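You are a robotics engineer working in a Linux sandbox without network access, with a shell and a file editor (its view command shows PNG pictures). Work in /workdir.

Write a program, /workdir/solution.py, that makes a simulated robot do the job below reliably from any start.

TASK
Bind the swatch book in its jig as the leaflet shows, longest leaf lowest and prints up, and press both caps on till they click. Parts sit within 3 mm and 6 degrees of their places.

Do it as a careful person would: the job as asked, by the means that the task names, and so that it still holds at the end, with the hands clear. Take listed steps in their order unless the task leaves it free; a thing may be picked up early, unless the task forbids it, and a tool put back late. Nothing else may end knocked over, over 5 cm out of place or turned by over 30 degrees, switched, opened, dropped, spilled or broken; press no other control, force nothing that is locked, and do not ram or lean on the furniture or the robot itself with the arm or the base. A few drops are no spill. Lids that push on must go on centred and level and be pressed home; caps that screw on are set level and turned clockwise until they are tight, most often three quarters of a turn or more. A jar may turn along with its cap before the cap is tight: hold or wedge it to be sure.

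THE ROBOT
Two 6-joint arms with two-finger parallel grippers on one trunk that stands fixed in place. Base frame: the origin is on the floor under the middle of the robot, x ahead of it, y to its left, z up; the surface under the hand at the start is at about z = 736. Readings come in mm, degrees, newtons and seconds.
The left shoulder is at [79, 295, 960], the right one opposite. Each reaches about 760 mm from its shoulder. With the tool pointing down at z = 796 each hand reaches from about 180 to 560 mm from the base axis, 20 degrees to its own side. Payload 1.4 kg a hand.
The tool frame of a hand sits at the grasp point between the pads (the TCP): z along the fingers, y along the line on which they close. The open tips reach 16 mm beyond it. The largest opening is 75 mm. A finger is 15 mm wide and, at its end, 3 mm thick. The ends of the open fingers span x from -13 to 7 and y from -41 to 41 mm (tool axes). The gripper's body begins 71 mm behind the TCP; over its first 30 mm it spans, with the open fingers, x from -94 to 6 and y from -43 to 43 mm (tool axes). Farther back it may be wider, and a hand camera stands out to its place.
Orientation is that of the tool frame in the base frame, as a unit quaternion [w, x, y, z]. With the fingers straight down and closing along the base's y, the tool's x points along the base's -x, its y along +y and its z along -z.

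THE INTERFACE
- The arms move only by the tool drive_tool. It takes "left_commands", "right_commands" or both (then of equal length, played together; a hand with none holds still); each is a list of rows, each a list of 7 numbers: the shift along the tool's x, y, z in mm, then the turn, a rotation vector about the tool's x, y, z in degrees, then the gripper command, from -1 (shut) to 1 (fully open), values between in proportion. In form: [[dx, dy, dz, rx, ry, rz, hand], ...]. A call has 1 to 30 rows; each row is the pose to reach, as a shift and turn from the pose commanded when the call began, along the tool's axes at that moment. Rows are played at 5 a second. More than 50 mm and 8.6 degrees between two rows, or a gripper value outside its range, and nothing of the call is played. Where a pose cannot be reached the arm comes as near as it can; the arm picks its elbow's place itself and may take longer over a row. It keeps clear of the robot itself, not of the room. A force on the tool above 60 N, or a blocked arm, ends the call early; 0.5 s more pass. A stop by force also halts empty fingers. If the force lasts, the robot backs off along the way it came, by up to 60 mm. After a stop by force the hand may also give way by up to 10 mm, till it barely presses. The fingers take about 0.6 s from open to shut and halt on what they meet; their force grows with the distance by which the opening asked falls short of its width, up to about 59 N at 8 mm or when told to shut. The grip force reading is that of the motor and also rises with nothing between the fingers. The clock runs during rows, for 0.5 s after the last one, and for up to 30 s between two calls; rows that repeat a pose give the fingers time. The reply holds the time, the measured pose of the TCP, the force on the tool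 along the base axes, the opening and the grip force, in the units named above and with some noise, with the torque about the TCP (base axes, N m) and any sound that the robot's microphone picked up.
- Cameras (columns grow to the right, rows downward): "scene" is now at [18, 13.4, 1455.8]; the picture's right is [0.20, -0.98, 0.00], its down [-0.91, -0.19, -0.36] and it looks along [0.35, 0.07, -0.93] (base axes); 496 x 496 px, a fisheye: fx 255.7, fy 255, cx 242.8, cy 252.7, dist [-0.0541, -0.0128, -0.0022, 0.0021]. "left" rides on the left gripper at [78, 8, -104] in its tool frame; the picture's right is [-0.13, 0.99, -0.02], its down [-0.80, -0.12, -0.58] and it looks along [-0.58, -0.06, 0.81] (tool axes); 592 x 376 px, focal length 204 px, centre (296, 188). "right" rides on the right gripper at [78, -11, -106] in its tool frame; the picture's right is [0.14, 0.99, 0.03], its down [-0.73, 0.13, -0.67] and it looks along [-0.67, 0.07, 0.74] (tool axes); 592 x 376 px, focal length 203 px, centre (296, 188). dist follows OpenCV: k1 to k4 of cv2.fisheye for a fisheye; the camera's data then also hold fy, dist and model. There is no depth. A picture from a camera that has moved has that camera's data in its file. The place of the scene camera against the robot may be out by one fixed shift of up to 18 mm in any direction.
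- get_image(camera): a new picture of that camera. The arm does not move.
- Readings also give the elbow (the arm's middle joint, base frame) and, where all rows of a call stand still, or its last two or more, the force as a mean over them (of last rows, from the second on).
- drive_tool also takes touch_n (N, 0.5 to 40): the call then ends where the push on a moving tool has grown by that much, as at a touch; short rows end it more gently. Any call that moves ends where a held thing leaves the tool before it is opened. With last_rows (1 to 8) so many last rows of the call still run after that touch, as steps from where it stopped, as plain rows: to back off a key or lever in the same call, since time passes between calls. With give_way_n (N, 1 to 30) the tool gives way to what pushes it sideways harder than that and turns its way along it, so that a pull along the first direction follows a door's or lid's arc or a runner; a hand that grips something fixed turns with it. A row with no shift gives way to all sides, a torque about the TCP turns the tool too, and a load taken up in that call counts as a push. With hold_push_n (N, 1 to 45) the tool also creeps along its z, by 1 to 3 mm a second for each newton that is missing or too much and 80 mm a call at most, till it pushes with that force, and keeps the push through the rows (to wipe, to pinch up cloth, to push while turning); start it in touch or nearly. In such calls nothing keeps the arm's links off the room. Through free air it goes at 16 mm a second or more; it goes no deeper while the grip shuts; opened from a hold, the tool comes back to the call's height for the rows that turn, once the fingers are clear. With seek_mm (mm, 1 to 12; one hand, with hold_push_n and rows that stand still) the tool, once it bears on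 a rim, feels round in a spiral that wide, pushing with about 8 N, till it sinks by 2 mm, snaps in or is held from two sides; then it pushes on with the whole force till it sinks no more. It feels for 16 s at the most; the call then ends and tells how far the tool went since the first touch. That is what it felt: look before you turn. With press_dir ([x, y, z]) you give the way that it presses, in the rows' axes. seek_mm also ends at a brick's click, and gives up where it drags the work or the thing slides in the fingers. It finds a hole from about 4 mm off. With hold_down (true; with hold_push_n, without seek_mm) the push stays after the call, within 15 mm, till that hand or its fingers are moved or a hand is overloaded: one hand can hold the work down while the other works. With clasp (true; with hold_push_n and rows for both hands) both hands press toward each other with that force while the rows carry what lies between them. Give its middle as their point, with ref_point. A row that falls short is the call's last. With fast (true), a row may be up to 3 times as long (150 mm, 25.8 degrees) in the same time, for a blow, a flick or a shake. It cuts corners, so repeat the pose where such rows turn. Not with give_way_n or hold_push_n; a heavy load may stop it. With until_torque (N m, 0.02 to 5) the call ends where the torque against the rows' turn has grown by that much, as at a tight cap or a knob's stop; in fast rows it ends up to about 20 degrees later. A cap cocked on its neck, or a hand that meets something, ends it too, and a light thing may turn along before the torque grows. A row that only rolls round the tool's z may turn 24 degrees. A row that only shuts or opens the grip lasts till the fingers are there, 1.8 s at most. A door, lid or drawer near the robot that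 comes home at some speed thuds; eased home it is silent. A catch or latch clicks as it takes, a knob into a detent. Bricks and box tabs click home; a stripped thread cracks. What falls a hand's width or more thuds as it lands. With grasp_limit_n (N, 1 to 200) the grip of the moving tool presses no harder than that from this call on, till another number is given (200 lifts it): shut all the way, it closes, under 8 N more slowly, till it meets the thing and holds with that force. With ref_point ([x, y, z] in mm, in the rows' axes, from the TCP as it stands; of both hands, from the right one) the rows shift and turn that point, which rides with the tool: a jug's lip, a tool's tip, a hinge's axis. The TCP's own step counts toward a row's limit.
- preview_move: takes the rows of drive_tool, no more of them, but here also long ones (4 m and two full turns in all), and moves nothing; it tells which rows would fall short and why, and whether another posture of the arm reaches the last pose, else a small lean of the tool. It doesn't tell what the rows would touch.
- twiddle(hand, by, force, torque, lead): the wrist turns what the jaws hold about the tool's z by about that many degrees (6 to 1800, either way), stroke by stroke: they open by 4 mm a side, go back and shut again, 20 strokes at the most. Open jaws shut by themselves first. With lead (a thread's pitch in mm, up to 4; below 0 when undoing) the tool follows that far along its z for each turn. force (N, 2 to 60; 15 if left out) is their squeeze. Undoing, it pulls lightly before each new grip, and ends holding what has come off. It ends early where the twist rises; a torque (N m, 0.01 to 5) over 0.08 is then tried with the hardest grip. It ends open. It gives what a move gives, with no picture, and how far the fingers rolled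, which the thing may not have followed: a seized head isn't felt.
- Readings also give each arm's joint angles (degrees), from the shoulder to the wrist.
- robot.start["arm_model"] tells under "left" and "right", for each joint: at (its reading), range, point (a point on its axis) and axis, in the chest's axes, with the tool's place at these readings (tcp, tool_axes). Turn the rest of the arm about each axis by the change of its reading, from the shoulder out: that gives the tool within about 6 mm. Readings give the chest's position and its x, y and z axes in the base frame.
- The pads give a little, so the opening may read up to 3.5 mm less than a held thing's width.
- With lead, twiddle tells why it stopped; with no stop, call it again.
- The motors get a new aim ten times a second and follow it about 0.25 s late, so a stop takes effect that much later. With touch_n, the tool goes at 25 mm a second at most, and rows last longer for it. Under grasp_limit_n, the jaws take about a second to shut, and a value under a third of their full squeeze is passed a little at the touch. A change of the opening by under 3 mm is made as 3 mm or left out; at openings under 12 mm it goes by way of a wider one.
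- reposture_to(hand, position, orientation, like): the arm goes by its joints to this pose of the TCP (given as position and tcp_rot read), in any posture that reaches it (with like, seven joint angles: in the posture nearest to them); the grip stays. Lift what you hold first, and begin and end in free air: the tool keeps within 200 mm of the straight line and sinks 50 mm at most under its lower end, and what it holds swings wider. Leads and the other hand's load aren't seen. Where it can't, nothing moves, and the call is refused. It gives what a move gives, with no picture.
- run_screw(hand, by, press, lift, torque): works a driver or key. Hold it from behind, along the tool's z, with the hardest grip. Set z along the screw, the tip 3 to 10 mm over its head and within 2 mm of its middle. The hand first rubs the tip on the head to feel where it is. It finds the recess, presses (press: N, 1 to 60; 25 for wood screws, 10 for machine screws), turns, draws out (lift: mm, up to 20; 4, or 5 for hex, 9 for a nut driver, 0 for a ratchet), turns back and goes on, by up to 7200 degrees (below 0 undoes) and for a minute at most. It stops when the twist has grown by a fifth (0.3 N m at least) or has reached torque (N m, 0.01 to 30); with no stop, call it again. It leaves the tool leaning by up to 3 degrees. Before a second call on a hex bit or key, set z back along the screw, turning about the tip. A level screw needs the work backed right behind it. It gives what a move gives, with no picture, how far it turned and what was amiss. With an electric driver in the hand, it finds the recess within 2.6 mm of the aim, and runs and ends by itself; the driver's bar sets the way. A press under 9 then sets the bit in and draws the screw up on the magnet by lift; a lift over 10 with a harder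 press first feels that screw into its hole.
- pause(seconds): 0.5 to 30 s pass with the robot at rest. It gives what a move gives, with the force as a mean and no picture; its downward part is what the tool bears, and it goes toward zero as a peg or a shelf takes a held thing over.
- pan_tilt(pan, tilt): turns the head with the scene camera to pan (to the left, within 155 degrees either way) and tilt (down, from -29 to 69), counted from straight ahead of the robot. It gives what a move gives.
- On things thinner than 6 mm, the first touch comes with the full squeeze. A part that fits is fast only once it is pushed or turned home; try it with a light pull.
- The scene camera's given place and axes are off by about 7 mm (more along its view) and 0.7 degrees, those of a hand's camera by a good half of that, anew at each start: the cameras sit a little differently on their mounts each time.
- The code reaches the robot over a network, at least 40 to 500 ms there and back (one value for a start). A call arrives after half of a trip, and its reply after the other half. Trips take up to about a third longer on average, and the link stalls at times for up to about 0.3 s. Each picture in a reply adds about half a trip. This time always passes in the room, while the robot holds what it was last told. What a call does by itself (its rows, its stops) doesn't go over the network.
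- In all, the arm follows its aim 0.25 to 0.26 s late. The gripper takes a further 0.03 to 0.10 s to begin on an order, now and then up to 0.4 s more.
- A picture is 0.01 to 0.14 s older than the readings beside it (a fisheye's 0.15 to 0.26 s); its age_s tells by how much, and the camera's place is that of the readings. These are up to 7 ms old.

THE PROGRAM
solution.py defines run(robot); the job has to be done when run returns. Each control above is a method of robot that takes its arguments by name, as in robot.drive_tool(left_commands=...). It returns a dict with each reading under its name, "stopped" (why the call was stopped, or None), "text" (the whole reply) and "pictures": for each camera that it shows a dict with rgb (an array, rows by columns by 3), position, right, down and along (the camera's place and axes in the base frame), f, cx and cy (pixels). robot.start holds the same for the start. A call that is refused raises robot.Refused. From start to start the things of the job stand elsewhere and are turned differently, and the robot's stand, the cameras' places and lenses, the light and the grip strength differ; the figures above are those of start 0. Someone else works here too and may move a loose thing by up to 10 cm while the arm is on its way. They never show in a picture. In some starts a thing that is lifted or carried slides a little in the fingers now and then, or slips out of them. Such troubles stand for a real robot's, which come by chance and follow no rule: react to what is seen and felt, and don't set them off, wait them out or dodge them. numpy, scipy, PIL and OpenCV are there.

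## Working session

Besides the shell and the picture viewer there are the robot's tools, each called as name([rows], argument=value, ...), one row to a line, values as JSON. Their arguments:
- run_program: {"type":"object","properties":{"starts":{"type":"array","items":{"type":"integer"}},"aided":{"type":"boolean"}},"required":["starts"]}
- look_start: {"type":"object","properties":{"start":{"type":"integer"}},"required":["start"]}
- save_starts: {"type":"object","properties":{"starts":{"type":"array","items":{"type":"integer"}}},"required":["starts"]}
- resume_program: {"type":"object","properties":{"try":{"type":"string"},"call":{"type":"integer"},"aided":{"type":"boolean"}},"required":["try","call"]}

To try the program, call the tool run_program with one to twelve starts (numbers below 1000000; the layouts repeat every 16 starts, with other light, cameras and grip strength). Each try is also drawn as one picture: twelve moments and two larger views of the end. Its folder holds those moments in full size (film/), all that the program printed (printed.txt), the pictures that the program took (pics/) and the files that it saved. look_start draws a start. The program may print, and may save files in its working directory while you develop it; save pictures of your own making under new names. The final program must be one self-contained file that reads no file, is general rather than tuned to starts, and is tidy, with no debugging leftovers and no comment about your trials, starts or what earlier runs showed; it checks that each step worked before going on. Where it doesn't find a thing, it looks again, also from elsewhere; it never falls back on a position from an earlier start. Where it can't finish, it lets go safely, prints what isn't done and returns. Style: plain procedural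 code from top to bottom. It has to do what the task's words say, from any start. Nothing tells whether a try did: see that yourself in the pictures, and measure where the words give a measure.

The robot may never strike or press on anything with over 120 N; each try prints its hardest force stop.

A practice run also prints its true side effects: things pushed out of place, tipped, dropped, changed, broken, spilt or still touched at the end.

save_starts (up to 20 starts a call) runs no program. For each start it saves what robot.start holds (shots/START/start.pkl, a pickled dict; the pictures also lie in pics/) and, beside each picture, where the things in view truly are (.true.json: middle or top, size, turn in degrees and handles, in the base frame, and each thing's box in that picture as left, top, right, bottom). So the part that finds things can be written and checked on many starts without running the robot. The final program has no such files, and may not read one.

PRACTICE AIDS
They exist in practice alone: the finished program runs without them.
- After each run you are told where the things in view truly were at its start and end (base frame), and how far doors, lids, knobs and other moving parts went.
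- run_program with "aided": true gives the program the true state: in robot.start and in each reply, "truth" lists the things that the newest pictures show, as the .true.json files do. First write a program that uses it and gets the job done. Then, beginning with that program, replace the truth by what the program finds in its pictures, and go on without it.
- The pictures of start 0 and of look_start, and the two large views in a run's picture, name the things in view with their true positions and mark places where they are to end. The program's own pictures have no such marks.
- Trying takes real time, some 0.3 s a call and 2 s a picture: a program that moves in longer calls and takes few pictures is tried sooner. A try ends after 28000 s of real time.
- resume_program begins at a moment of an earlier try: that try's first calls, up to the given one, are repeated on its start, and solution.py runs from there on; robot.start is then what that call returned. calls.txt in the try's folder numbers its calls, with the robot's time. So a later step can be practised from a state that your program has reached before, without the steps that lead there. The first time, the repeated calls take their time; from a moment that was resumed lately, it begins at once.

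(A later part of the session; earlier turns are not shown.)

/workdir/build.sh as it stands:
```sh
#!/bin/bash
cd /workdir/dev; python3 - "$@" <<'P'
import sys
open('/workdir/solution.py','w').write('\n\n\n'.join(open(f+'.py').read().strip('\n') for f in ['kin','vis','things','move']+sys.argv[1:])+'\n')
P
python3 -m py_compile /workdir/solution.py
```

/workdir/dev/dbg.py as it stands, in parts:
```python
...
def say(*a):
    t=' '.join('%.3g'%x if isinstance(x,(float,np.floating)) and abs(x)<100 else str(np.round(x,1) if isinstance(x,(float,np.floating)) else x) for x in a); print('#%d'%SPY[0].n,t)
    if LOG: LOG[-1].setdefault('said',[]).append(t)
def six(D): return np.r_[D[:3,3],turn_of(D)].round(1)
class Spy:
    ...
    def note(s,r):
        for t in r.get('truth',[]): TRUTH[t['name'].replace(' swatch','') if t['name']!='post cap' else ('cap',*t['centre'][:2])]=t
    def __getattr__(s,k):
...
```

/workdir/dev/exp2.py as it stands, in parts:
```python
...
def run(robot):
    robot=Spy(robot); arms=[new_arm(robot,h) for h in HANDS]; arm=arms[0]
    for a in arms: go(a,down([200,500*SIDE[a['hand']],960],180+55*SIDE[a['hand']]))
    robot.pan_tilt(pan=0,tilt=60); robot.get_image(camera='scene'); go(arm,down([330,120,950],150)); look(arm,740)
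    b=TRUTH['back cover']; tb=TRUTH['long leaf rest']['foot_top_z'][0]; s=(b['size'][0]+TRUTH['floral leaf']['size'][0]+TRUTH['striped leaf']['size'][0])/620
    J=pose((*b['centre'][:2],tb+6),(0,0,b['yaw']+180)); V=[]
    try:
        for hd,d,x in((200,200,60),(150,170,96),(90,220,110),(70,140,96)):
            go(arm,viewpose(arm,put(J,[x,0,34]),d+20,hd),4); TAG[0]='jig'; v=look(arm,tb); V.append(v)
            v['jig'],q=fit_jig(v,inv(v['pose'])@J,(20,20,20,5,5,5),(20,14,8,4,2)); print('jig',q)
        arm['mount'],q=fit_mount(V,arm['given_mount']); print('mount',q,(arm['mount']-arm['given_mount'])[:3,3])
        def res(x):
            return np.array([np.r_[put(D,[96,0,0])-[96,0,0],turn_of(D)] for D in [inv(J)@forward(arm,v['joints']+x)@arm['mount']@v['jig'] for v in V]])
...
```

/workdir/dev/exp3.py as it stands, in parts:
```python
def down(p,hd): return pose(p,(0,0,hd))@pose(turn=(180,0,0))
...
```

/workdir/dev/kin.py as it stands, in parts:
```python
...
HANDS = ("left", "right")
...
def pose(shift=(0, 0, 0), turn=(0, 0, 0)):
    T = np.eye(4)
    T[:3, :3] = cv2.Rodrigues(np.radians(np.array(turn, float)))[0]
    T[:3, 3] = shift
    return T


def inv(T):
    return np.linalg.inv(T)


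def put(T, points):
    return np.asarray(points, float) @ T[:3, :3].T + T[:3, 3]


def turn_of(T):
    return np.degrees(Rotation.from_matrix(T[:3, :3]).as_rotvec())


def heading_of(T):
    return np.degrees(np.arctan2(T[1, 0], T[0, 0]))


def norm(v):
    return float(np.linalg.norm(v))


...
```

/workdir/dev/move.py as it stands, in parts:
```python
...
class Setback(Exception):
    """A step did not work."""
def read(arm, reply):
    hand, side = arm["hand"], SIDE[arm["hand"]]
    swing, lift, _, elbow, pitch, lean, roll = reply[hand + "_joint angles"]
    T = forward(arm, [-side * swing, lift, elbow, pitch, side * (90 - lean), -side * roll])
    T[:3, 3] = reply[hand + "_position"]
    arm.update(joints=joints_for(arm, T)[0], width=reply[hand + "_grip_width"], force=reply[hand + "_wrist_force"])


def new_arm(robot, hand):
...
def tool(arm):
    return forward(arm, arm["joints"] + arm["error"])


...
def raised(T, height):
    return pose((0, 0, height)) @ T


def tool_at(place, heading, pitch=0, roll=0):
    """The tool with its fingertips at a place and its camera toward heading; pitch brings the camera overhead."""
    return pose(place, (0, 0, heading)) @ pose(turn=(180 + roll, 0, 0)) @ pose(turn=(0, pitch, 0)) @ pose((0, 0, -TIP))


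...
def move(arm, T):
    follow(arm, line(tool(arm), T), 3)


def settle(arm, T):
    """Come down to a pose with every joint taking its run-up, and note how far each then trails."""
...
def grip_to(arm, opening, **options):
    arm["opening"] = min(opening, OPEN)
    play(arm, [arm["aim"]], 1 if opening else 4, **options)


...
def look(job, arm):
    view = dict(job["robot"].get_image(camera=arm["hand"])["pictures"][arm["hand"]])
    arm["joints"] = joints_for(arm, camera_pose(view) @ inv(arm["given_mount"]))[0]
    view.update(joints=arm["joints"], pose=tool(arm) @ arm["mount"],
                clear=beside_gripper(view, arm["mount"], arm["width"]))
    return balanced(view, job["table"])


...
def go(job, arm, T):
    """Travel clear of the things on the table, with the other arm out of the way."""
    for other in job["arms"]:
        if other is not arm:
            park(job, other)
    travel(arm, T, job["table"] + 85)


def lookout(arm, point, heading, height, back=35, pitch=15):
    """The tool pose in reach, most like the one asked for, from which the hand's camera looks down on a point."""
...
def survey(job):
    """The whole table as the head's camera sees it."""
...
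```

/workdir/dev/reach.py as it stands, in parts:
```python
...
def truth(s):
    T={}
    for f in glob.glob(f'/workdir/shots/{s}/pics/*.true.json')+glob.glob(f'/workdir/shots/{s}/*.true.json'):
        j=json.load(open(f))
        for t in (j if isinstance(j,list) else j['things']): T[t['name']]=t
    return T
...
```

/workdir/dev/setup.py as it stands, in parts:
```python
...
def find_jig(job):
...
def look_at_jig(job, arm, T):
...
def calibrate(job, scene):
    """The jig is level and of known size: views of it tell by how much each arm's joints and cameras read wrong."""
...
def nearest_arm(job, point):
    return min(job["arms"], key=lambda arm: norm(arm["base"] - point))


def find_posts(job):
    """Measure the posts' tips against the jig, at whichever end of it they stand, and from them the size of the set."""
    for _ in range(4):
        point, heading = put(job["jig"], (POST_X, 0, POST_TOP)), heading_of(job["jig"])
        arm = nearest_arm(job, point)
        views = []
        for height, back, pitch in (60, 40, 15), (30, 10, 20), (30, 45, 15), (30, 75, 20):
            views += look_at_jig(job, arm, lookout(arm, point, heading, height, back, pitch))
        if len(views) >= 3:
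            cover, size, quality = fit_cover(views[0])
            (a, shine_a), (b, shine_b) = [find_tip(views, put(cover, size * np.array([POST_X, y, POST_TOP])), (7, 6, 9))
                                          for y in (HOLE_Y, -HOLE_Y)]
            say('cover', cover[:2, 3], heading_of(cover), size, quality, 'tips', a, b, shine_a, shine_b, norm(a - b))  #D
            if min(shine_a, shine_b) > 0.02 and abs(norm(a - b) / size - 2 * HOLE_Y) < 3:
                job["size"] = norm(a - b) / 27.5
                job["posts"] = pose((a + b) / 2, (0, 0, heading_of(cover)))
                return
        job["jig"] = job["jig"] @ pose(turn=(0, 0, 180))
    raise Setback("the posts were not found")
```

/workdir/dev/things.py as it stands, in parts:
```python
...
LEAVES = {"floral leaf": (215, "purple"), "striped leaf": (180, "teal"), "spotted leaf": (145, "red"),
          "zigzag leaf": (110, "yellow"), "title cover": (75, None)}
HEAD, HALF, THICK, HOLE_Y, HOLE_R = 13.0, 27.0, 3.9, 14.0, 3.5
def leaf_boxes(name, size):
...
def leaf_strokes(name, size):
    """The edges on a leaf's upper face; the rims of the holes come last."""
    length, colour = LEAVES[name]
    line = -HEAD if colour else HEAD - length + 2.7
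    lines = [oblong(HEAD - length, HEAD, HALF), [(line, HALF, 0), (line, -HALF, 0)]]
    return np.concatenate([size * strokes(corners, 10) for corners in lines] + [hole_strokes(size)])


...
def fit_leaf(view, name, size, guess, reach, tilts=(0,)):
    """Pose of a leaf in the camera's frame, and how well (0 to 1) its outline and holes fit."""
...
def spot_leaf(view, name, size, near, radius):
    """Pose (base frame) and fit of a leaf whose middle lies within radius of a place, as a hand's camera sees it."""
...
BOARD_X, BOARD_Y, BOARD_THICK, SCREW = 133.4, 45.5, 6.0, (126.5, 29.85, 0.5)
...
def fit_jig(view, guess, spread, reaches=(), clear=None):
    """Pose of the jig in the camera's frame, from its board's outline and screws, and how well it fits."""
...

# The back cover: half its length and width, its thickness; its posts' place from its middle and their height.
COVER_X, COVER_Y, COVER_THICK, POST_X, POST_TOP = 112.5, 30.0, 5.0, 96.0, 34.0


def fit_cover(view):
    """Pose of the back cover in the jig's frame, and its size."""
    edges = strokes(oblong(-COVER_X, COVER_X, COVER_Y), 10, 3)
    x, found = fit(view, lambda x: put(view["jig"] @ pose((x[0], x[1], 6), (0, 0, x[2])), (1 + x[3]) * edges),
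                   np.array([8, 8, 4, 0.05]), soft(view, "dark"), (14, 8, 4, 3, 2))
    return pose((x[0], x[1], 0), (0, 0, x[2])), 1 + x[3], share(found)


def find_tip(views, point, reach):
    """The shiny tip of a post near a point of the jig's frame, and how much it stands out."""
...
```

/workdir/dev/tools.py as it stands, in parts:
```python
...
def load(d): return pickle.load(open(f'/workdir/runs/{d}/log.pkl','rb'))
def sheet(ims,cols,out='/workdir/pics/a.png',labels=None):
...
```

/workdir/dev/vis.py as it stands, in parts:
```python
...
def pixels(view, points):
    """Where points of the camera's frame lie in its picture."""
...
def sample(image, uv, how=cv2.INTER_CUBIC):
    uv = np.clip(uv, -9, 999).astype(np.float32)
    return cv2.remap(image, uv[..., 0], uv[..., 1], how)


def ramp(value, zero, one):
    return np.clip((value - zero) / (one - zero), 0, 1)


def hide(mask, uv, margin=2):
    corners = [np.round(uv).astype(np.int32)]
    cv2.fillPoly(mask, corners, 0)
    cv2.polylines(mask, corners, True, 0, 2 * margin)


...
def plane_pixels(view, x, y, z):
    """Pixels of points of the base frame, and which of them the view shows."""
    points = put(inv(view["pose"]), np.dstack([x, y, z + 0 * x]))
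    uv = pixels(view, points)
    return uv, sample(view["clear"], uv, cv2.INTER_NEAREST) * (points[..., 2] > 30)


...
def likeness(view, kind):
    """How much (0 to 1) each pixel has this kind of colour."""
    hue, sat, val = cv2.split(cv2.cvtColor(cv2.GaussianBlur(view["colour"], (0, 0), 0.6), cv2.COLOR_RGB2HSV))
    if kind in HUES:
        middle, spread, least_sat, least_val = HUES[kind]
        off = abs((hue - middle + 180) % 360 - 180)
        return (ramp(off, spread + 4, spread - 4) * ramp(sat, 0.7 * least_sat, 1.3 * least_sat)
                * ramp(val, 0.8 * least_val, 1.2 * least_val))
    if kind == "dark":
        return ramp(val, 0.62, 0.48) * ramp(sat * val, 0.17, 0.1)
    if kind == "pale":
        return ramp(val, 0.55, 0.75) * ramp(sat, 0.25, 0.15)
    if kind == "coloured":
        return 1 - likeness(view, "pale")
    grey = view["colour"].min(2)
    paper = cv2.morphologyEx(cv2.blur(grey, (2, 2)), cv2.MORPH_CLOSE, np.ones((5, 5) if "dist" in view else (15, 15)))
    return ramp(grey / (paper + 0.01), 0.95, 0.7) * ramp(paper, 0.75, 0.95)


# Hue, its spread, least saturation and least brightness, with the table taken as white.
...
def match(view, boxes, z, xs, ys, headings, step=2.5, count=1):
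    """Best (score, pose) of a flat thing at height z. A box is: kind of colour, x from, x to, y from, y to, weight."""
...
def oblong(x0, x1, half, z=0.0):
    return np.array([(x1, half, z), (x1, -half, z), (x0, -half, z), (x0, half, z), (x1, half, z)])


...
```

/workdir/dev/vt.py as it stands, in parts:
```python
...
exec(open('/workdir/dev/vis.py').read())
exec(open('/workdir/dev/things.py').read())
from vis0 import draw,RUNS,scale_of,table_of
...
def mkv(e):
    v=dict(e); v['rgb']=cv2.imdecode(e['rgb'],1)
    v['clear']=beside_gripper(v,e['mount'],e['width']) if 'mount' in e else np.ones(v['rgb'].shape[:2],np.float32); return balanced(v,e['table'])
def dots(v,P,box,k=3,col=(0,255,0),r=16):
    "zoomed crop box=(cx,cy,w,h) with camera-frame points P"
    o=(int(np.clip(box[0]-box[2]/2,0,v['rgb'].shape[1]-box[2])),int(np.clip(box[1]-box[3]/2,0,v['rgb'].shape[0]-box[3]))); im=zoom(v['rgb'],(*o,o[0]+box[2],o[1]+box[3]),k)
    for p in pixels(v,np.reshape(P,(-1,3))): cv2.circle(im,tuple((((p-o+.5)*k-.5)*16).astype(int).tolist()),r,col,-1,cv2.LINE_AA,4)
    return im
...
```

View /workdir/pics/a.png

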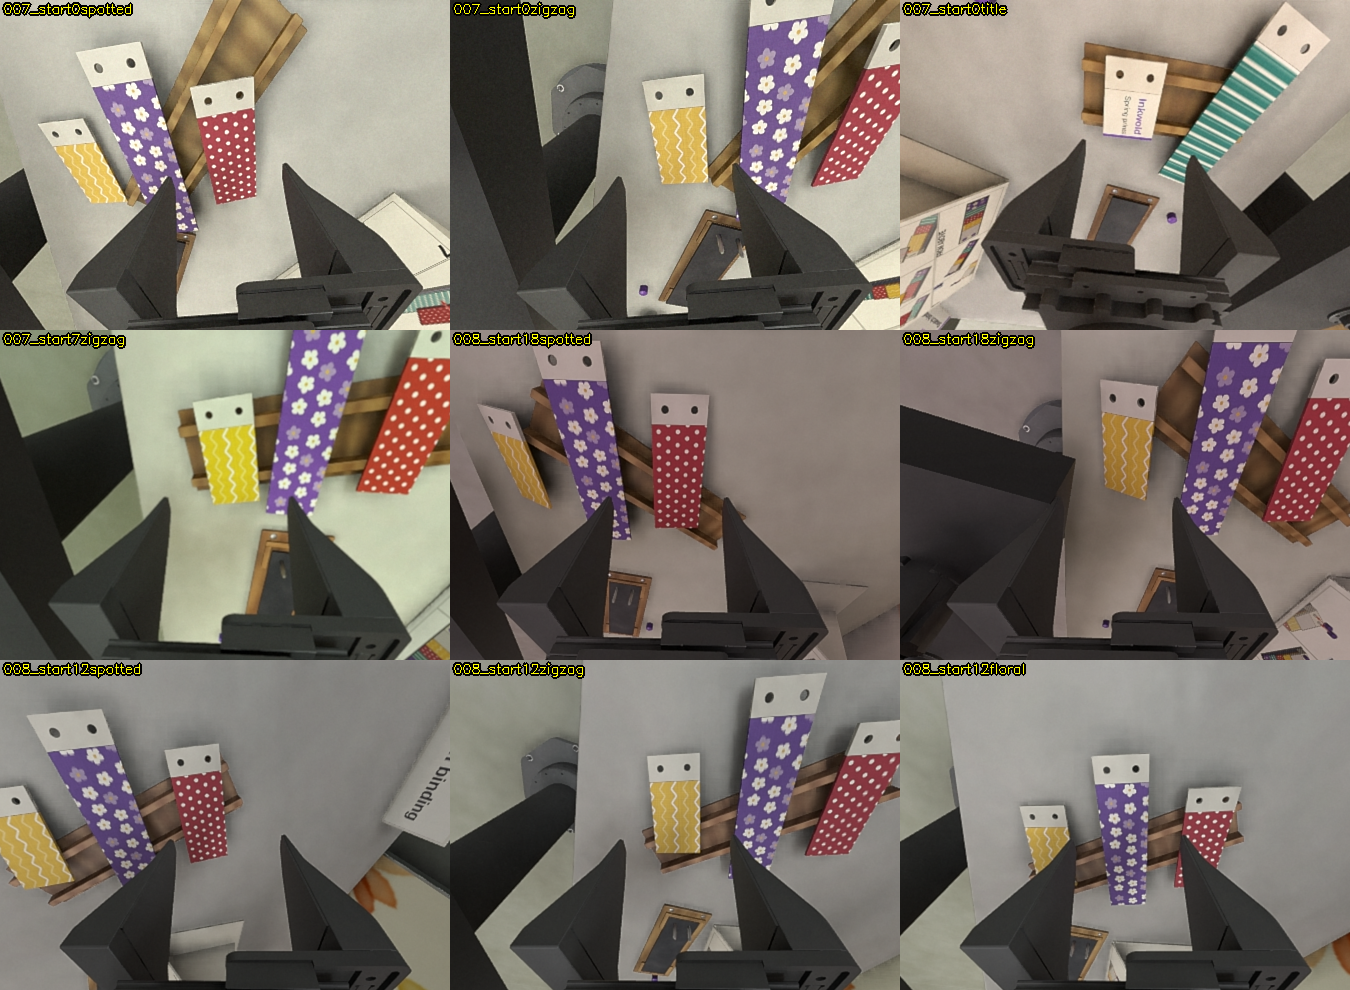

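```bash
cd /workdir/dev && python3 - <<'E'
import re
s=open('setup.py').read()
a=s.index('def find_posts')
s=s[:a]+'''def find_posts(job):
    """Measure the back cover and the tips of its posts against the jig, at whichever end of it they stand."""
    for _ in range(4):
        point, heading = put(job["jig"], (POST_X, 0, POST_TOP)), heading_of(job["jig"])
        arm = nearest_arm(job, point)
        views = []
        for height, back in (70, 70), (30, 45):
            views += look_at_jig(job, arm, lookout(arm, point, heading, height, back))
        if len(views) == 2:
            cover, size, quality = fit_cover(views[0])
            cover[2, 3] = FENCE if size > RECESS else 0
            (a, shine_a), (b, shine_b) = [find_tip(views, put(cover, size * np.array([POST_X, y, POST_TOP])), (7, 6, 0))
                                          for y in (HOLE_Y, -HOLE_Y)]
            say('cover', cover[:3, 3], heading_of(cover), size, quality, 'tips', a, b, shine_a, shine_b, norm(a - b))  #D
            if min(shine_a, shine_b) > 0.02 and abs(norm(a - b) / size - 2 * HOLE_Y) < 3:
                cover[:2, 3] = (a + b)[:2] / 2
                job.update(size=size, book=cover)
                return
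        job["jig"] = job["jig"] @ pose(turn=(0, 0, 180))
    raise Setback("the posts were not found")
'''
open('setup.py','w').write(s)
s=open('things.py').read()
s=s.replace('''COVER_X, COVER_Y, COVER_THICK, POST_X, POST_TOP = 112.5, 30.0, 5.0, 96.0, 34.0
''','''COVER_X, COVER_Y, COVER_THICK, POST_X, POST_TOP = 112.5, 30.0, 5.0, 96.0, 34.0
RECESS, FENCE = 1.012, 4.0  # a cover above this size lies on top of the jig's fences
''')
open('things.py','w').write(s)
import json,glob
for s in range(16):
    f=sorted(glob.glob(f'/workdir/shots/{s}/pics/*.true.json'));T={}
    for g in f:
        d=json.load(open(g)); d=d if isinstance(d,list) else d.get('things',d)
        for t in d: T[t['name']]=t
    b=T.get('back cover'); tb=T['leaflet']['foot_top_z'][0] if 'leaflet' in T else T['post cap']['foot_top_z'][0]
    print(s,round(sum(T[n]['size'][0] for n in T if 'swatch' in n)/sum(dict(floral=215,striped=180,spotted=145,zigzag=110)[n.split()[0]] for n in T if 'swatch' in n),3),b and (b['size'],[z-tb for z in b['foot_top_z']],b['tilt']))
E
```

```text
0 1.078 ([242.0, 65.0, 36.0], [10.0, 46.0], 0)
1 0.949 None
2 1.011 ([227.0, 61.0, 34.0], [6.0, 40.0], 0)
3 0.949 ([213.0, 57.0, 32.0], [6.0, 38.0], 0)
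4 1.022 None
5 0.994 ([224.0, 60.0, 34.0], [6.0, 40.0], 0)
6 0.991 None
7 0.934 ([210.0, 56.0, 32.0], [6.0, 38.0], 0)
8 0.963 None
9 1.005 ([226.0, 60.0, 34.0], [6.0, 40.0], 0)
10 1.0 ([225.0, 60.0, 34.0], [6.0, 39.0], 0)
11 1.055 None
12 1.005 None
13 0.988 None
14 1.062 ([238.0, 64.0, 36.0], [10.0, 46.0], 0)
15 1.071 None
```

```bash
cd /workdir/dev && python3 - <<'E'
s=open('vis.py').read()
s=s.replace('''    grey = view["colour"].min(2)
    paper =''','''    grey = view["colour"].min(2)
    if kind == "clutter":
        edges = cv2.morphologyEx(cv2.GaussianBlur(grey, (0, 0), 1), cv2.MORPH_GRADIENT, np.ones((3, 3)))
        return np.maximum(ramp(edges, 0.08, 0.16), ramp(sat, 0.2, 0.3))
    paper =''')
open('vis.py','w').write(s)
E
cat > leaves.py <<'E'
# ---------------------------------------------------------------- the leaves

HOVER = 6.0  # a thing is lined up this far above the posts' tips


def middle_of(job, name):
    return np.array([job["size"] * (HEAD - LEAVES[name][0] / 2), 0, 0])


def seat(job, name):
    """Where a leaf belongs, in the jig's frame."""
    return raised(job["book"], job["size"] * (COVER_THICK + THICK * (1 + list(LEAVES).index(name))))


def tips(job):
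    return raised(job["book"], job["size"] * POST_TOP)


def leaf_guesses(job, name, last):
    if last is not None:
        yield last
    found = match(survey(job), leaf_boxes(name, job["size"]), job["table"] + 18, (170, 780), (-580, 580),
                  range(0, 360, 4), count=4)
    say('scene', name, [(round(float(score), 2), T[:2, 3].round()) for score, T in found])  #D
    yield from (T for score, T in found if score > 0.6 * found[0][0])


def find_leaf(job, name, last):
    for guess in leaf_guesses(job, name, last):
        middle = put(guess, middle_of(job, name))
        arm = nearest_arm(job, middle)
        for height in 100, 60:
            go(job, arm, lookout(arm, middle, heading_of(guess), height, 30, 5))
            place, quality = spot_leaf(look(job, arm), name, job["size"], middle, 60)
            say('found', name, quality, six(place))  #D
            if quality > 0.7:
                return place
    raise Setback("not found")


def leaf_grips(job, name):
    """(cost, tool pose in the leaf's frame, whether the camera then looks down through the holes), cheapest first."""
    middle, grips = -middle_of(job, name)[0], []
    stations = [(back, 0) for back in (20, 30, 40, 50, middle) if back < 2 * middle]
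    stations += [(middle, roll) for roll in (4, -4, 8, -8, 12, -12)]
    for (back, roll), turn, pitch in itertools.product(stations, (0, 180), range(-30, 31, 5)):
        depth = job["size"] * (THICK + HALF * np.sin(np.radians(abs(roll))))
        cost = abs(back - 40) / 10 + abs(pitch - 9) / 5 + 2 * abs(roll) + turn / 30
        grips.append((cost, tool_at((-back, 0, -depth), turn, pitch, roll), turn == roll == 0 <= pitch and back <= 50))
    return sorted(grips, key=lambda grip: grip[0])


def bare_spots(job, corners, headings):
    """(cost, pose) of places on the table close beside the jig where a thing with this outline can be put down."""
    view, spots = survey(job), []
    clutter = likeness(view, "clutter")
    low, high = corners.min(0)[:2] - 18, corners.max(0)[:2] + 18
    x, y = np.meshgrid(*[np.arange(a, b, 2.0) for a, b in zip(low, high)])
    near_side = np.sign(inv(job["jig"])[1, 3])
    for along, out, heading in itertools.product(range(-150, 151, 25), (95, 110, 125, 140), headings):
        T = job["jig"] @ pose((along, near_side * out, -BOARD_THICK), (0, 0, heading)) @ pose(-corners[:4].mean(0))
        points = put(T, np.dstack([x, y, 0 * x]))
        uv, seen = plane_pixels(view, points[..., 0], points[..., 1], job["table"])
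        covered = 4 * np.maximum(sample(clutter, uv), 1 - seen).sum()
        if covered < 120:
            spots.append((covered / 10 + abs(along) / 100 + out / 50, T))
    say('spots', len(spots))  #D
    return sorted(spots, key=lambda spot: spot[0])


def works_at(arm, T):
    return reaches(arm, T) and reaches(arm, raised(T, 25))


def binding_grips(job, name):
    """(cost, arm, grip, tilt of the leaf about its length) with which the leaf can be brought over the posts."""
    ways = []
    for arm, (cost, grip, sees_holes) in itertools.product(job["arms"], leaf_grips(job, name)):
        tilts = [tilt for tilt in sorted(range(-10, 11, 2), key=abs) if sees_holes
                 and reaches(arm, job["jig"] @ seat(job, name) @ pose(turn=(tilt, 0, 0)) @ grip, 3.5)]
        ways += [(cost + abs(tilt) / 1.5, arm, grip, tilt) for tilt in tilts[:1]]
    return sorted(ways, key=lambda way: way[0])


def shunned(job, T):
    """Extra cost for a grip like one that has failed."""
    return 4 * sum(norm((T - other)[:3, 3]) < 8 for other in job["failed"])


def plan_leaf(job, name, place):
    """(arm, grip, tilt, spot): the leaf goes onto the posts with that tilt, or else to a spot for a new grip."""
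    binding = binding_grips(job, name)
    ways = [(cost + shunned(job, place @ grip), arm, grip, tilt, None) for cost, arm, grip, tilt in binding
            if works_at(arm, place @ grip)]
    if min([way[0] for way in ways], default=99) > binding[0][0] + 7:
        picks = [(cost + shunned(job, place @ grip), arm, grip) for cost, grip, _ in leaf_grips(job, name)
                 for arm in job["arms"] if works_at(arm, place @ grip)]
        picks.sort(key=lambda pick: pick[0])
        outline = job["size"] * oblong(HEAD - LEAVES[name][0], HEAD, HALF, -THICK)
        for extra, spot in bare_spots(job, outline, range(-45, 46, 15)):
            onward = next((cost for cost, arm, grip, _ in binding if reaches(arm, spot @ grip, 7)), None)
            fitting = (pick for pick in picks if onward is not None and works_at(pick[1], spot @ pick[2]))
            ways += [(4 + cost + extra + onward, arm, grip, 0, spot) for cost, arm, grip in itertools.islice(fitting, 1)]
    if not ways:
        raise Setback("out of reach")
    return min(ways, key=lambda way: way[0])[1:]


def see_leaf(job, view, name, guess, reach=8, tilts=(0,)):
    seen, quality = fit_leaf(view, name, job["size"], inv(view["pose"]) @ guess, reach, tilts)
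    view["leaf"] = name, seen, job["size"]  #D
    if quality < 0.6:
        say('leaf quality', quality)  #D
        raise Setback("not where it was expected")
    return view["pose"] @ seen


def close_in(arm, target, see):
    """Come down onto a grip, checked by see(), which tells where the grip lies by the hand's camera."""
    bias = 0
    for _ in range(7):
        settle(arm, raised(target, 13))
        target = see(target)
        off = inv(raised(target, 13)) @ tool(arm)
        say(' over', six(off))  #D
        if abs(off[0, 3]) < 3 and abs(off[1, 3]) < 1.5 and norm(turn_of(off)) < 2.5:
            move(arm, raised(target, bias))
            high = (tool(arm) - see(target))[2, 3]
            say(' high', high)  #D
            if -2 < high < 0.8 or bias < -3 and high < 1.8:
                return
            bias -= high
    raise Setback("the fingers did not get into place")


def take_leaf(job, arm, name, place, grip):
    grip_to(arm, 2 * HALF * job["size"] + 13)
    go(job, arm, raised(place @ grip, 50))
    place, quality = spot_leaf(look(job, arm), name, job["size"], put(place, middle_of(job, name)), 25)
    say('take', arm['hand'], six(grip), quality, six(place))  #D
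    if quality < 0.6 or not reaches(arm, place @ grip, 0.5):
        job["failed"].append(raised(tool(arm), -50))
        raise Setback("it has moved")
    job["failed"].append(place @ grip)
    close_in(arm, place @ grip, lambda T: see_leaf(job, look(job, arm), name, T @ inv(grip)) @ grip)
    grip_to(arm, 0, grasp_limit_n=25)
    say('width', arm['width'], (arm["width"] + 0.7) / (2 * HALF), job["size"])  #D
    if abs(arm["width"] - 2 * HALF * job["size"]) > 3.5:
        raise Setback("the grip missed")
    if name == "floral leaf":
        job["size"] = (arm["width"] + 0.7) / (2 * HALF)
        job["book"][2, 3] = FENCE if job["size"] > RECESS else 0
    move(arm, raised(tool(arm), 30))
    arm["held"] = inv(grip)
    see_held_leaf(job, arm, name)
    say('held', six(grip @ arm['held']))  #D


def see_held_leaf(job, arm, name):
    """A view in which the held leaf is measured anew and then masked out."""
    view = look(job, arm)
    place = see_leaf(job, view, name, tool(arm) @ arm["held"], 10, (0, 7, -7, 15, -15))
    arm["held"] = inv(tool(arm)) @ place
    outline = job["size"] * oblong(HEAD - LEAVES[name][0], HEAD, HALF, -THICK / 2)
    hide(view["clear"], pixels(view, put(inv(view["pose"]) @ place, outline)), 4)
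    return view


def see_jig(job, view, guess):
    """The jig's pose as this view has it."""
    for spread, reaches in ((3, 3, 3, 0.5, 0.5, 0.7), (7, 4)), ((8, 8, 8, 1, 1, 2), (16, 10, 6, 3)):
        view["jig"], quality = fit_jig(view, inv(view["pose"]) @ guess, spread, reaches)
        view["book"] = job["book"].copy(), job["size"]  #D
        if quality > 0.7:
            break
    if quality < 0.5:
        raise Setback("the jig is not where it was expected")
    return view["pose"] @ view["jig"]


def let_go(arm, room=13):
    grip_to(arm, arm["width"] + room)
    arm["held"] = None
    move(arm, raised(tool(arm), 45))


def put_down(job, arm, spot):
    go(job, arm, raised(spot @ inv(arm["held"]), 10))
    move(arm, raised(spot @ inv(arm["held"]), -1))
    let_go(arm)


def thread_leaf(job, arm, name, tilt):
    """Lower the held leaf over the posts and let go of it."""
    def over(height, back=0):
        return tips(job) @ pose((-back, 0, height + THICK + abs(tilt) / 4), (tilt, 0, 0))

    jig = job["jig"]
    go(job, arm, jig @ over(HOVER + 8, 28) @ inv(arm["held"]))
    jig = see_jig(job, see_held_leaf(job, arm, name), jig)
    for trial in range(14):
        settle(arm, jig @ over(HOVER) @ inv(arm["held"]))
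        jig = see_jig(job, see_held_leaf(job, arm, name), jig)
        off = inv(jig @ over(HOVER)) @ tool(arm) @ arm["held"]
        say(' hover', six(off))  #D
        if norm(off[:2, 3]) < 0.6 + 0.06 * trial and abs(heading_of(off)) < 0.8:
            move(arm, jig @ over(-8) @ inv(arm["held"]))
            jig = see_jig(job, see_held_leaf(job, arm, name), jig)
            off = inv(jig @ over(-8)) @ tool(arm) @ arm["held"]
            say(' entered', six(off))  #D
            if off[2, 3] < 4:
                break
    else:
        raise Setback("the holes did not go over the posts")
    move(arm, jig @ seat(job, name) @ pose((0, 0, 1.5 + abs(tilt) / 2), (tilt, 0, 0)) @ inv(arm["held"]))
    jig = see_jig(job, see_held_leaf(job, arm, name), jig)  #D
    say(' down', six(inv(jig @ seat(job, name)) @ tool(arm) @ arm["held"]))  #D
    let_go(arm)


def is_bound(job, name):
    """Whether the leaf lies flat and square on the stack."""
    point = put(job["jig"] @ seat(job, name), (0, 0, 0))
    arm = binding_grips(job, name)[0][1]
    go(job, arm, lookout(arm, point, heading_of(job["jig"]), 55, 70))
    view = look(job, arm)
    expected = see_jig(job, view, job["jig"]) @ seat(job, name)
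    off = inv(expected) @ see_leaf(job, view, name, expected)
    say('bound', name, six(off), put(off, middle_of(job, name)) - middle_of(job, name))  #D
    return True


def bind_leaf(job, name):
    place = None
    job["failed"] = []
    for _ in range(4):
        try:
            place = find_leaf(job, name, place)
            arm, grip, tilt, spot = plan_leaf(job, name, place)
            take_leaf(job, arm, name, place, grip)
            if spot is not None:
                put_down(job, arm, spot)
                place = spot
                continue
            thread_leaf(job, arm, name, tilt)
            if is_bound(job, name):
                return
        except Setback as setback:
            say('SETBACK', setback)  #D
            for arm in job["arms"]:
                if not arm["parked"]:
                    let_go(arm)
    raise Setback("gave up")
E
cat > job.py <<'E'
def run(robot):
    job = {"robot": robot, "arms": [new_arm(robot, hand) for hand in HANDS], "table": 740.0, "head_error": np.eye(4),
           "leaflet": None}
    calibrate(job, find_jig(job))
    find_posts(job)
    for name in LEAVES:
        bind_leaf(job, name)
    survey(job)
E
sed -i 's/^RECESS, FENCE = 1.012/RECESS, FENCE = 1.016/' things.py; cd .. && ./build.sh setup leaves job dbg
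```

```text
(no output)
```

run_program(starts=[1,10], aided=true)

```text
start 1: the program crashed; ended at 956 s after 401 calls; force stops 0; side effects: none; picture: runs/014_start1/film.png
truly, at the start (base frame, mm): floral swatch leaf middle [445.0, 367.0, 772.0], turned -82.0 degrees; striped swatch leaf middle [531.0, -214.0, 771.0], turned 94.0 degrees; spotted swatch leaf middle [536.0, 379.0, 772.0], turned -82.0 degrees; zigzag swatch leaf middle [354.0, 354.0, 772.0], turned -82.0 degrees; title cover middle [616.0, -205.0, 771.0], turned 96.0 degrees; post cap middle [529.0, 51.0, 755.0], turned 79.0 degrees; post cap middle [348.0, -33.0, 755.0], turned -95.0 degrees; long leaf rest middle [445.0, 367.0, 759.0], turned -82.0 degrees; short leaf rest middle [574.0, -211.0, 759.0], turned -86.0 degrees
truly, at the end (base frame, mm): floral swatch leaf middle [464.0, 87.0, 761.0], turned -85.0 degrees; striped swatch leaf middle [462.0, 103.0, 765.0], turned -85.0 degrees; spotted swatch leaf middle [462.0, 119.0, 769.0], turned -85.0 degrees; zigzag swatch leaf middle [459.0, 136.0, 772.0], turned -86.0 degrees; title cover middle [616.0, -205.0, 771.0], turned 96.0 degrees; leaflet middle [810.0, 39.0, 876.0], turned -88.0 degrees; back cover middle [465.0, 85.0, 770.0], turned -85.0 degrees; long leaf rest middle [441.0, 366.0, 759.0], turned -82.0 degrees; short leaf rest middle [574.0, -211.0, 759.0], turned -86.0 degrees
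                                                                                                                                                                                                                                                                                                                                                                                                                                                                                                                                                                                                                                                                                                                                                                                                                                                                                                                                                                                                                                                                                                                                                                                                                                                                                                                                                                                                                                                                                                                                                                                                                                                                                                                                                                                                                                                                                                                                                                                                                                            
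Traceback (most recent call last):
  File "solution.py", line 1024, in run
    try: _run(Spy(robot))
         ~~~~^^^^^^^^^^^^
  File "solution.py", line 995, in run
    bind_leaf(job, name)
    ~~~~~~~~~^^^^^^^^^^^
  File "solution.py", line 986, in bind_leaf
    raise Setback("gave up")
<run_path>.Setback: gave up

start 10: the program ran to its end; ended at 953 s after 451 calls; force stops 0; side effects: none; picture: runs/014_start10/film.png
truly, at the start (base frame, mm): floral swatch leaf middle [404.0, 260.0, 763.0], turned -105.0 degrees; striped swatch leaf middle [267.0, -261.0, 760.0], turned 75.0 degrees; spotted swatch leaf middle [489.0, 237.0, 763.0], turned -105.0 degrees; zigzag swatch leaf middle [315.0, 298.0, 763.0], turned -115.0 degrees; title cover middle [357.0, -260.0, 760.0], turned 86.0 degrees; post cap middle [446.0, -360.0, 747.0], turned -155.0 degrees; post cap middle [528.0, -385.0, 747.0], turned 172.0 degrees; back cover middle [386.0, -25.0, 763.0], turned -96.0 degrees; long leaf rest middle [404.0, 260.0, 750.0], turned -105.0 degrees; short leaf rest middle [312.0, -248.0, 749.0], turned -106.0 degrees; leaflet middle [683.0, 14.0, 878.0], turned -104.0 degrees
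truly, at the end (base frame, mm): floral swatch leaf middle [385.0, -23.0, 753.0], turned -96.0 degrees; striped swatch leaf middle [388.0, -6.0, 757.0], turned -97.0 degrees; spotted swatch leaf middle [390.0, 12.0, 761.0], turned -97.0 degrees; zigzag swatch leaf middle [392.0, 29.0, 765.0], turned -96.0 degrees; title cover middle [393.0, 47.0, 769.0], turned -97.0 degrees; post cap middle [446.0, -360.0, 747.0], turned -155.0 degrees; post cap middle [528.0, -385.0, 747.0], turned 172.0 degrees; short leaf rest middle [312.0, -248.0, 749.0], turned -106.0 degrees; long leaf rest middle [408.0, 258.0, 750.0], turned -105.0 degrees
```

```bash
cd /workdir && cat > p.sh <<'E'
#!/bin/bash
# p.sh run [grep pattern]
for d in runs/$1; do echo "== $d"; grep -E "${2:-.}" $d/printed.txt | sed -E 's/ +/ /g; s/\[ /[/g; s/\. / /g; s/\.\]/]/g; s/ \]/]/g' | grep -v '^ $' | cut -c1-${3:-170}; done
E
chmod +x p.sh; ./p.sh 014_start1
```

```text
== runs/014_start1
#7 jig view right 0.893
#9 jig view right 0.989
#11 jig view right 0.794
#13 jig view right 0.893
#13 mount 1 [-5.6 -1.43 1.55]
#17 jig view left 1
#19 jig view left 0.82
#21 jig view left 1
#23 jig view left 0.964
#23 mount 1 [-2.03 0.44 0.62]
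#23 calib [0.6 -0.36 -0.09 -1.38 1.5 0.06 -0.31 -0.61 0.36 -1.39 -0.94 -0.22 5.67 7.39 1.68 -0.13] 0.553
#25 jig view left 0.971
#27 jig view left 1
#27 cover [1.97 0.02 0] -0.0994 0.965 0.768 tips [90.47 12.37 32.82] [90.63 -13.46 32.82] 0.184 0.143 25.8
#30 scene floral leaf [(1.1, array([447., 456])), (0.93, array([470., 239])), (0.81, array([436., 480])), (0.71, array([473., 214]))]
#33 found floral leaf 0.407 [479.8 231.7 769.2 22.1 0.7 -69.3]
#35 found floral leaf 0.4 [476.9 235.1 769.3 16.7 9 -77.9]
#38 found floral leaf 0.948 [438.2 461.1 771.7 0.1 -0.4 98.3]
#42 take left [-42.7 0 11.7 179.3 0 15.7] 0.964 [439.8 454.1 773.1 1.4 -0.2 97.9]
#45 over [-2.5 -0.8 0.7 0.1 0.3 0.3]
#47 high -0.405
#48 width 50.5 0.948 0.965
#50 held [1 0.3 2.8 0.5 -0.4 0.4]
#55 hover [-2.9 -0.9 1.8 -0.1 0.5 -0.4]
#58 hover [-0.7 -0.8 -1.2 -0.1 1.2 -0.1]
#61 hover [-1.3 -0.6 0.4 -0 -0.6 -0.2]
#64 hover [-0.6 -0 -1 0.1 -0.3 -0.2]
#66 entered [0.2 -0.5 1.3 -0.4 0.1 0.1]
#68 down [0.7 0.3 4.3 0.6 -0 -0]
#72 bound floral leaf [0.2 0.9 0.5 -0.3 -0.2 -0.1] [0.15 1.12 0.16]
#75 scene striped leaf [(0.99, array([551., -292])), (0.85, array([532., -113])), (0.77, array([553., -317])), (0.6, array([548., -343]))]
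#78 found striped leaf 1 [541.9 -287.7 777.5 -2.1 -1.3 -85.3]
#81 spots 23
#85 take right [-77.1 0 11.5 178.5 0 23.5] 0.988 [543.3 -286.9 777.9 -2 -0.6 -85.4]
#88 over [0.2 0.3 -0.6 0 0 -0]
#90 high -1.26
#91 width 50.5 0.948 0.948
#93 held [-0.7 -0.2 1.3 0.7 0.9 -0.1]
#104 found striped leaf 0.535 [367.8 31 758.7 2.4 30.9 -69.3]
#106 found striped leaf 0.476 [362.1 29.2 759.3 18.3 -21.9 -65.4]
#109 scene striped leaf [(1.12, array([318., 159])), (0.91, array([374., -14])), (0.77, array([303., 182])), (0.66, array([384., -39]))]
#112 found striped leaf 0.455 [360.7 37.3 800.2 -14.3 -22.7 -70.4]
#114 found striped leaf 0.5 [318.8 171.4 771.9 -0 -0.2 109.9]
#117 found striped leaf 0.526 [318.4 164.8 768.3 7.6 9 110.5]
#119 found striped leaf 0.744 [320.8 159.5 755.4 2.1 1.1 110.4]
#123 take left [-42.7 0 11.8 179.3 0 15.7] 0.918 [319.6 159.9 755.2 1 -0.8 109.8]
#126 over [-1.7 -1.1 1.1 0.4 1.1 0.4]
#128 high 1.03
#131 over [-0 -0.3 0.4 0 0.4 0.1]
#133 high 1.12
#136 over [-0.1 0.8 -0 -0 -0.2 -0.2]
#138 high 1.57
#141 over [-0.8 -0.9 1 -0 -0.1 0.1]
#143 high 1.48
#144 width 50.4 0.946 0.948
#146 held [0.2 0.1 -0.6 -0.3 -0.3 0.1]
#151 hover [-3.5 -2.3 1.4 0.5 0.4 -0.2]
#154 hover [1.3 -1.2 -2 0.8 0.3 0.2]
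#157 hover [-0.1 1.3 -1.9 0.5 -0.7 -0.1]
#160 hover [0.5 -0.6 1.7 -0.1 -0.3 -0.1]
#163 hover [0.1 -2.6 1.4 -0.1 0.3 -0.1]
#166 hover [-2.2 0.3 1.5 -0.5 0 0.1]
#169 hover [0.3 0.2 -1.1 -0.3 0.3 -0.2]
#171 entered [1.5 1.6 7.8 -0.2 -0.5 0.4]
#174 hover [-1.5 0.8 -1.7 0.1 -0.4 0.1]
#177 hover [0.1 -0.5 -0.1 0.2 -0.1 0]
#179 entered [0.2 -0.2 -0.6 -0.4 0.4 -0.2]
#181 down [1 0.3 0.9 5.5 0.5 0]
#185 bound striped leaf [1.6 1.2 1.1 0.6 -0.9 -0] [1.56 1.19 0.03]
#188 scene spotted leaf [(0.98, array([541., 433])), (0.79, array([562., 288])), (0.6, array([545., 459])), (0.57, array([487., 408]))]
#191 found spotted leaf 0.582 [535 434.3 778.4 1 -0.3 97.9]
#193 found spotted leaf 0.547 [534.1 431.2 771.4 0.8 -0.9 98.1]
#196 found spotted leaf 0.986 [534.1 437.4 777.4 0.4 -0.7 98.4]
#200 take left [-42.7 0 11.8 179.3 0 15.7] 0.986 [535.5 433.8 778.9 0.7 -1 97.9]
#203 over [-1.6 1.2 -3.5 -0.7 0.4 0.3]
#205 high -0.669
#206 width 50.4 0.946 0.948
#208 held [0.5 -0.1 0.8 -0.4 0.1 -0.2]
#213 hover [-1.2 1.3 -2.3 1.2 0.1 -0.6]
#216 hover [-0.8 0.1 1.8 0.2 -0.1 0.1]
#219 hover [0.3 0.8 -1.4 0.3 -0.1 0]
#222 hover [0.3 -0.2 -1.3 0.4 -0.2 0.1]
#224 entered [-1.5 -3.4 7.1 -0 1.3 -0.2]
#227 hover [-3.5 -1.8 1.5 -0.9 -1 -0.4]
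#230 hover [-0.7 -1.9 0 -0.2 0.2 -0.5]
#233 hover [0.2 1.1 -0.6 0.1 -0.4 -0]
#236 hover [-1.7 -0.9 -0.2 -0.5 0.2 -0.1]
#239 hover [0.4 0.8 -1.3 -0 -0.1 0.1]
#241 entered [0.5 0.1 1.9 -0 -0.1 0.1]
#243 down [0.4 -0.1 3.6 0.1 -0 0.1]
#247 bound spotted leaf [0.1 0.6 0.9 0.5 2.6 0.6] [0.21 -0.02 3.47]
#250 scene zigzag leaf [(1.12, array([360., 394])), (0.93, array([375., 281])), (0.61, array([352., 419])), (0.57, array([296., 349]))]
#253 found zigzag leaf 1 [353.1 392.2 775.4 0.3 0.1 97.9]
#256 take left [-42.7 0 11.8 179.3 0 15.7] 1 [352.7 393.4 775.2 0.5 -0.5 98.2]
#259 over [0.4 0 1.6 0.3 0.3 0.1]
#261 high -0.814
#262 width 50.5 0.948 0.948
#264 held [-0.5 0 2.1 -0.5 -0.1 0]
#270 hover [4.8 1.8 -0.6 -0 0.7 -0.4]
#273 hover [1.6 2.4 -0.3 0.7 -0.7 0.1]
#276 hover [-2.4 -1.8 0.5 0.4 0.5 0]
#279 hover [-1.4 -3.2 2.8 -0.9 -0 0.1]
#282 hover [-0.7 -1.6 0.1 -0.7 0.1 -0.1]
#285 hover [0.2 1.4 -1 -0.1 0.1 -0.2]
#288 hover [-2.1 -1.4 0.9 0.3 0.1 -0]
#291 hover [0.5 -1.5 -0.5 -0 0.2 0.1]
#294 hover [-0 0.3 -1.6 0.8 0.3 0]
#296 entered [1.1 -0.3 0.6 -1.9 -0.7 0.1]
#298 down [0.8 0.4 2 -0.3 -0.1 -0.3]
#302 bound zigzag leaf [0.2 1 1.1 0.4 -0.6 -0.4] [0.2 1.36 0.7]
#305 scene title cover [(0.38, array([541., -7])), (0.38, array([693., 146])), (0.36, array([534., 105])), (0.33, array([767., 164]))]
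#308 found title cover 0.235 [553.2 41.5 775.9 -5.8 5 92.3]
#310 found title cover 0.121 [553.9 50.7 766.8 5.5 6 97.8]
#312 found title cover 0.228 [755.8 162.5 774.3 41.3 27.2 149.3]
#314 found title cover 0.695 [726.5 121.9 769.8 -40.5 18.1 -158.7]
#316 found title cover 0.227 [552.3 48.4 771.4 11.5 0.3 95.5]
#318 found title cover 0.211 [553 50.7 779 4.6 6.6 95.4]
#320 found title cover 0.238 [730.1 115.3 782.6 -0.2 -0.2 -61.8]
#324 found title cover 0.249 [802 226.7 779.2 -1.4 -1.8 78.5]
#324 SETBACK not found
#329 scene title cover [(0.4, array([541., -7])), (0.39, array([790., 178])), (0.37, array([532., 107])), (0.33, array([734., 132]))]
#332 found title cover 0.208 [554.4 45.6 768.2 -17.9 4.8 90.7]
#334 found title cover 0.173 [554.4 1.9 768.4 -5.1 -5.9 -85.4]
#338 found title cover 0.218 [739.3 168.6 775.5 -7.7 3.7 127]
#340 found title cover 0.257 [750.7 171.6 775.3 -11.2 -3.8 126.5]
#342 found title cover 0.174 [555 55.7 770.4 5.8 -4.9 91.5]
#344 found title cover 0.235 [544.9 61.9 769.5 24 0.6 96.8]
#347 found title cover 0.387 [773 158.9 771.1 0.5 6.9 3.1]
#349 found title cover 0.307 [752.4 186.5 781.6 -22.2 21.7 170.5]
#349 SETBACK not found
#354 scene title cover [(0.39, array([541., -7])), (0.38, array([743., 145])), (0.37, array([532., 107])), (0.31, array([562., -103]))]
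#357 found title cover 0.202 [552.8 42.5 772 0.1 0 93.5]
#359 found title cover 0.157 [554.5 1.4 770.1 -5.1 -5.9 -85.2]
#361 found title cover 0.232 [774.8 189.3 766.4 31.5 -28 160.2]
#363 found title cover 0.327 [726.8 159.4 768.7 12.3 13.1 175.8]
#367 found title cover 0.155 [559.1 4.6 773.9 0 0 -84.4]
#369 found title cover 0.247 [546.2 61 769.8 11.4 0.3 95.9]
#374 found title cover 0.135 [506.9 -136.7 774.4 -0 -0.1 -175.6]
#376 found title cover 0.0986 [547.3 -133.2 775 -0.4 6.8 2.4]
#376 SETBACK not found
#381 scene title cover [(0.4, array([740., 141])), (0.4, array([541., -7])), (0.37, array([534., 107])), (0.35, array([807., 180]))]
#384 found title cover 0.223 [758.1 185.2 772.3 -2.5 36.6 152.6]
#386 found title cover 0.226 [743.1 187.7 774.9 37.2 -3.5 162.6]
#388 found title cover 0.163 [551.8 49.9 776.4 0.1 0 93.2]
#390 found title cover 0.176 [554.3 -2.4 769.3 -5.6 5.1 -85.2]
#393 found title cover 0.211 [551.7 50 775.6 17.4 -5.3 95.5]
#395 found title cover 0.155 [553 -16.1 767.8 0.8 -22.6 -78.9]
#397 found title cover 0.215 [754.2 176.8 775.4 3.2 8.3 134.6]
#399 found title cover 0.268 [759.4 168.4 772 -7.7 24.7 127.9]
#399 SETBACK not found
Traceback (most recent call last):
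 File "solution.py", line 1024, in run
 try: _run(Spy(robot))
 ~~~~^^^^^^^^^^^^
 File "solution.py", line 995, in run
 bind_leaf(job, name)
 ~~~~~~~~~^^^^^^^^^^^
 File "solution.py", line 986, in bind_leaf
 raise Setback("gave up")
<run_path>.Setback: gave up
```

```bash
cd /workdir/dev && cat > show.py <<'E'
from vt import *
import sys
D=load(sys.argv[1]); ims=[];lab=[]
for n in sys.argv[2:]:
    e=[e for e in D['log'] if e['n']<=int(n)][-1]; v=mkv(e); P=[np.zeros((1,3))]
    if 'leaf' in v: P.append(put(v['leaf'][1],leaf_strokes(v['leaf'][0],v['leaf'][2])[::2,0]))
    h,w=v['rgb'].shape[:2]
    ims.append(dots(v,np.concatenate(P),(w/2,h/2,w,h),1)[:376]); lab.append(e['n'])
sheet(ims,3 if len(ims)>4 else 2,labels=lab)
E
python3 show.py 014_start1 33 104 114 191 305 314
```

```text
(no output)
```

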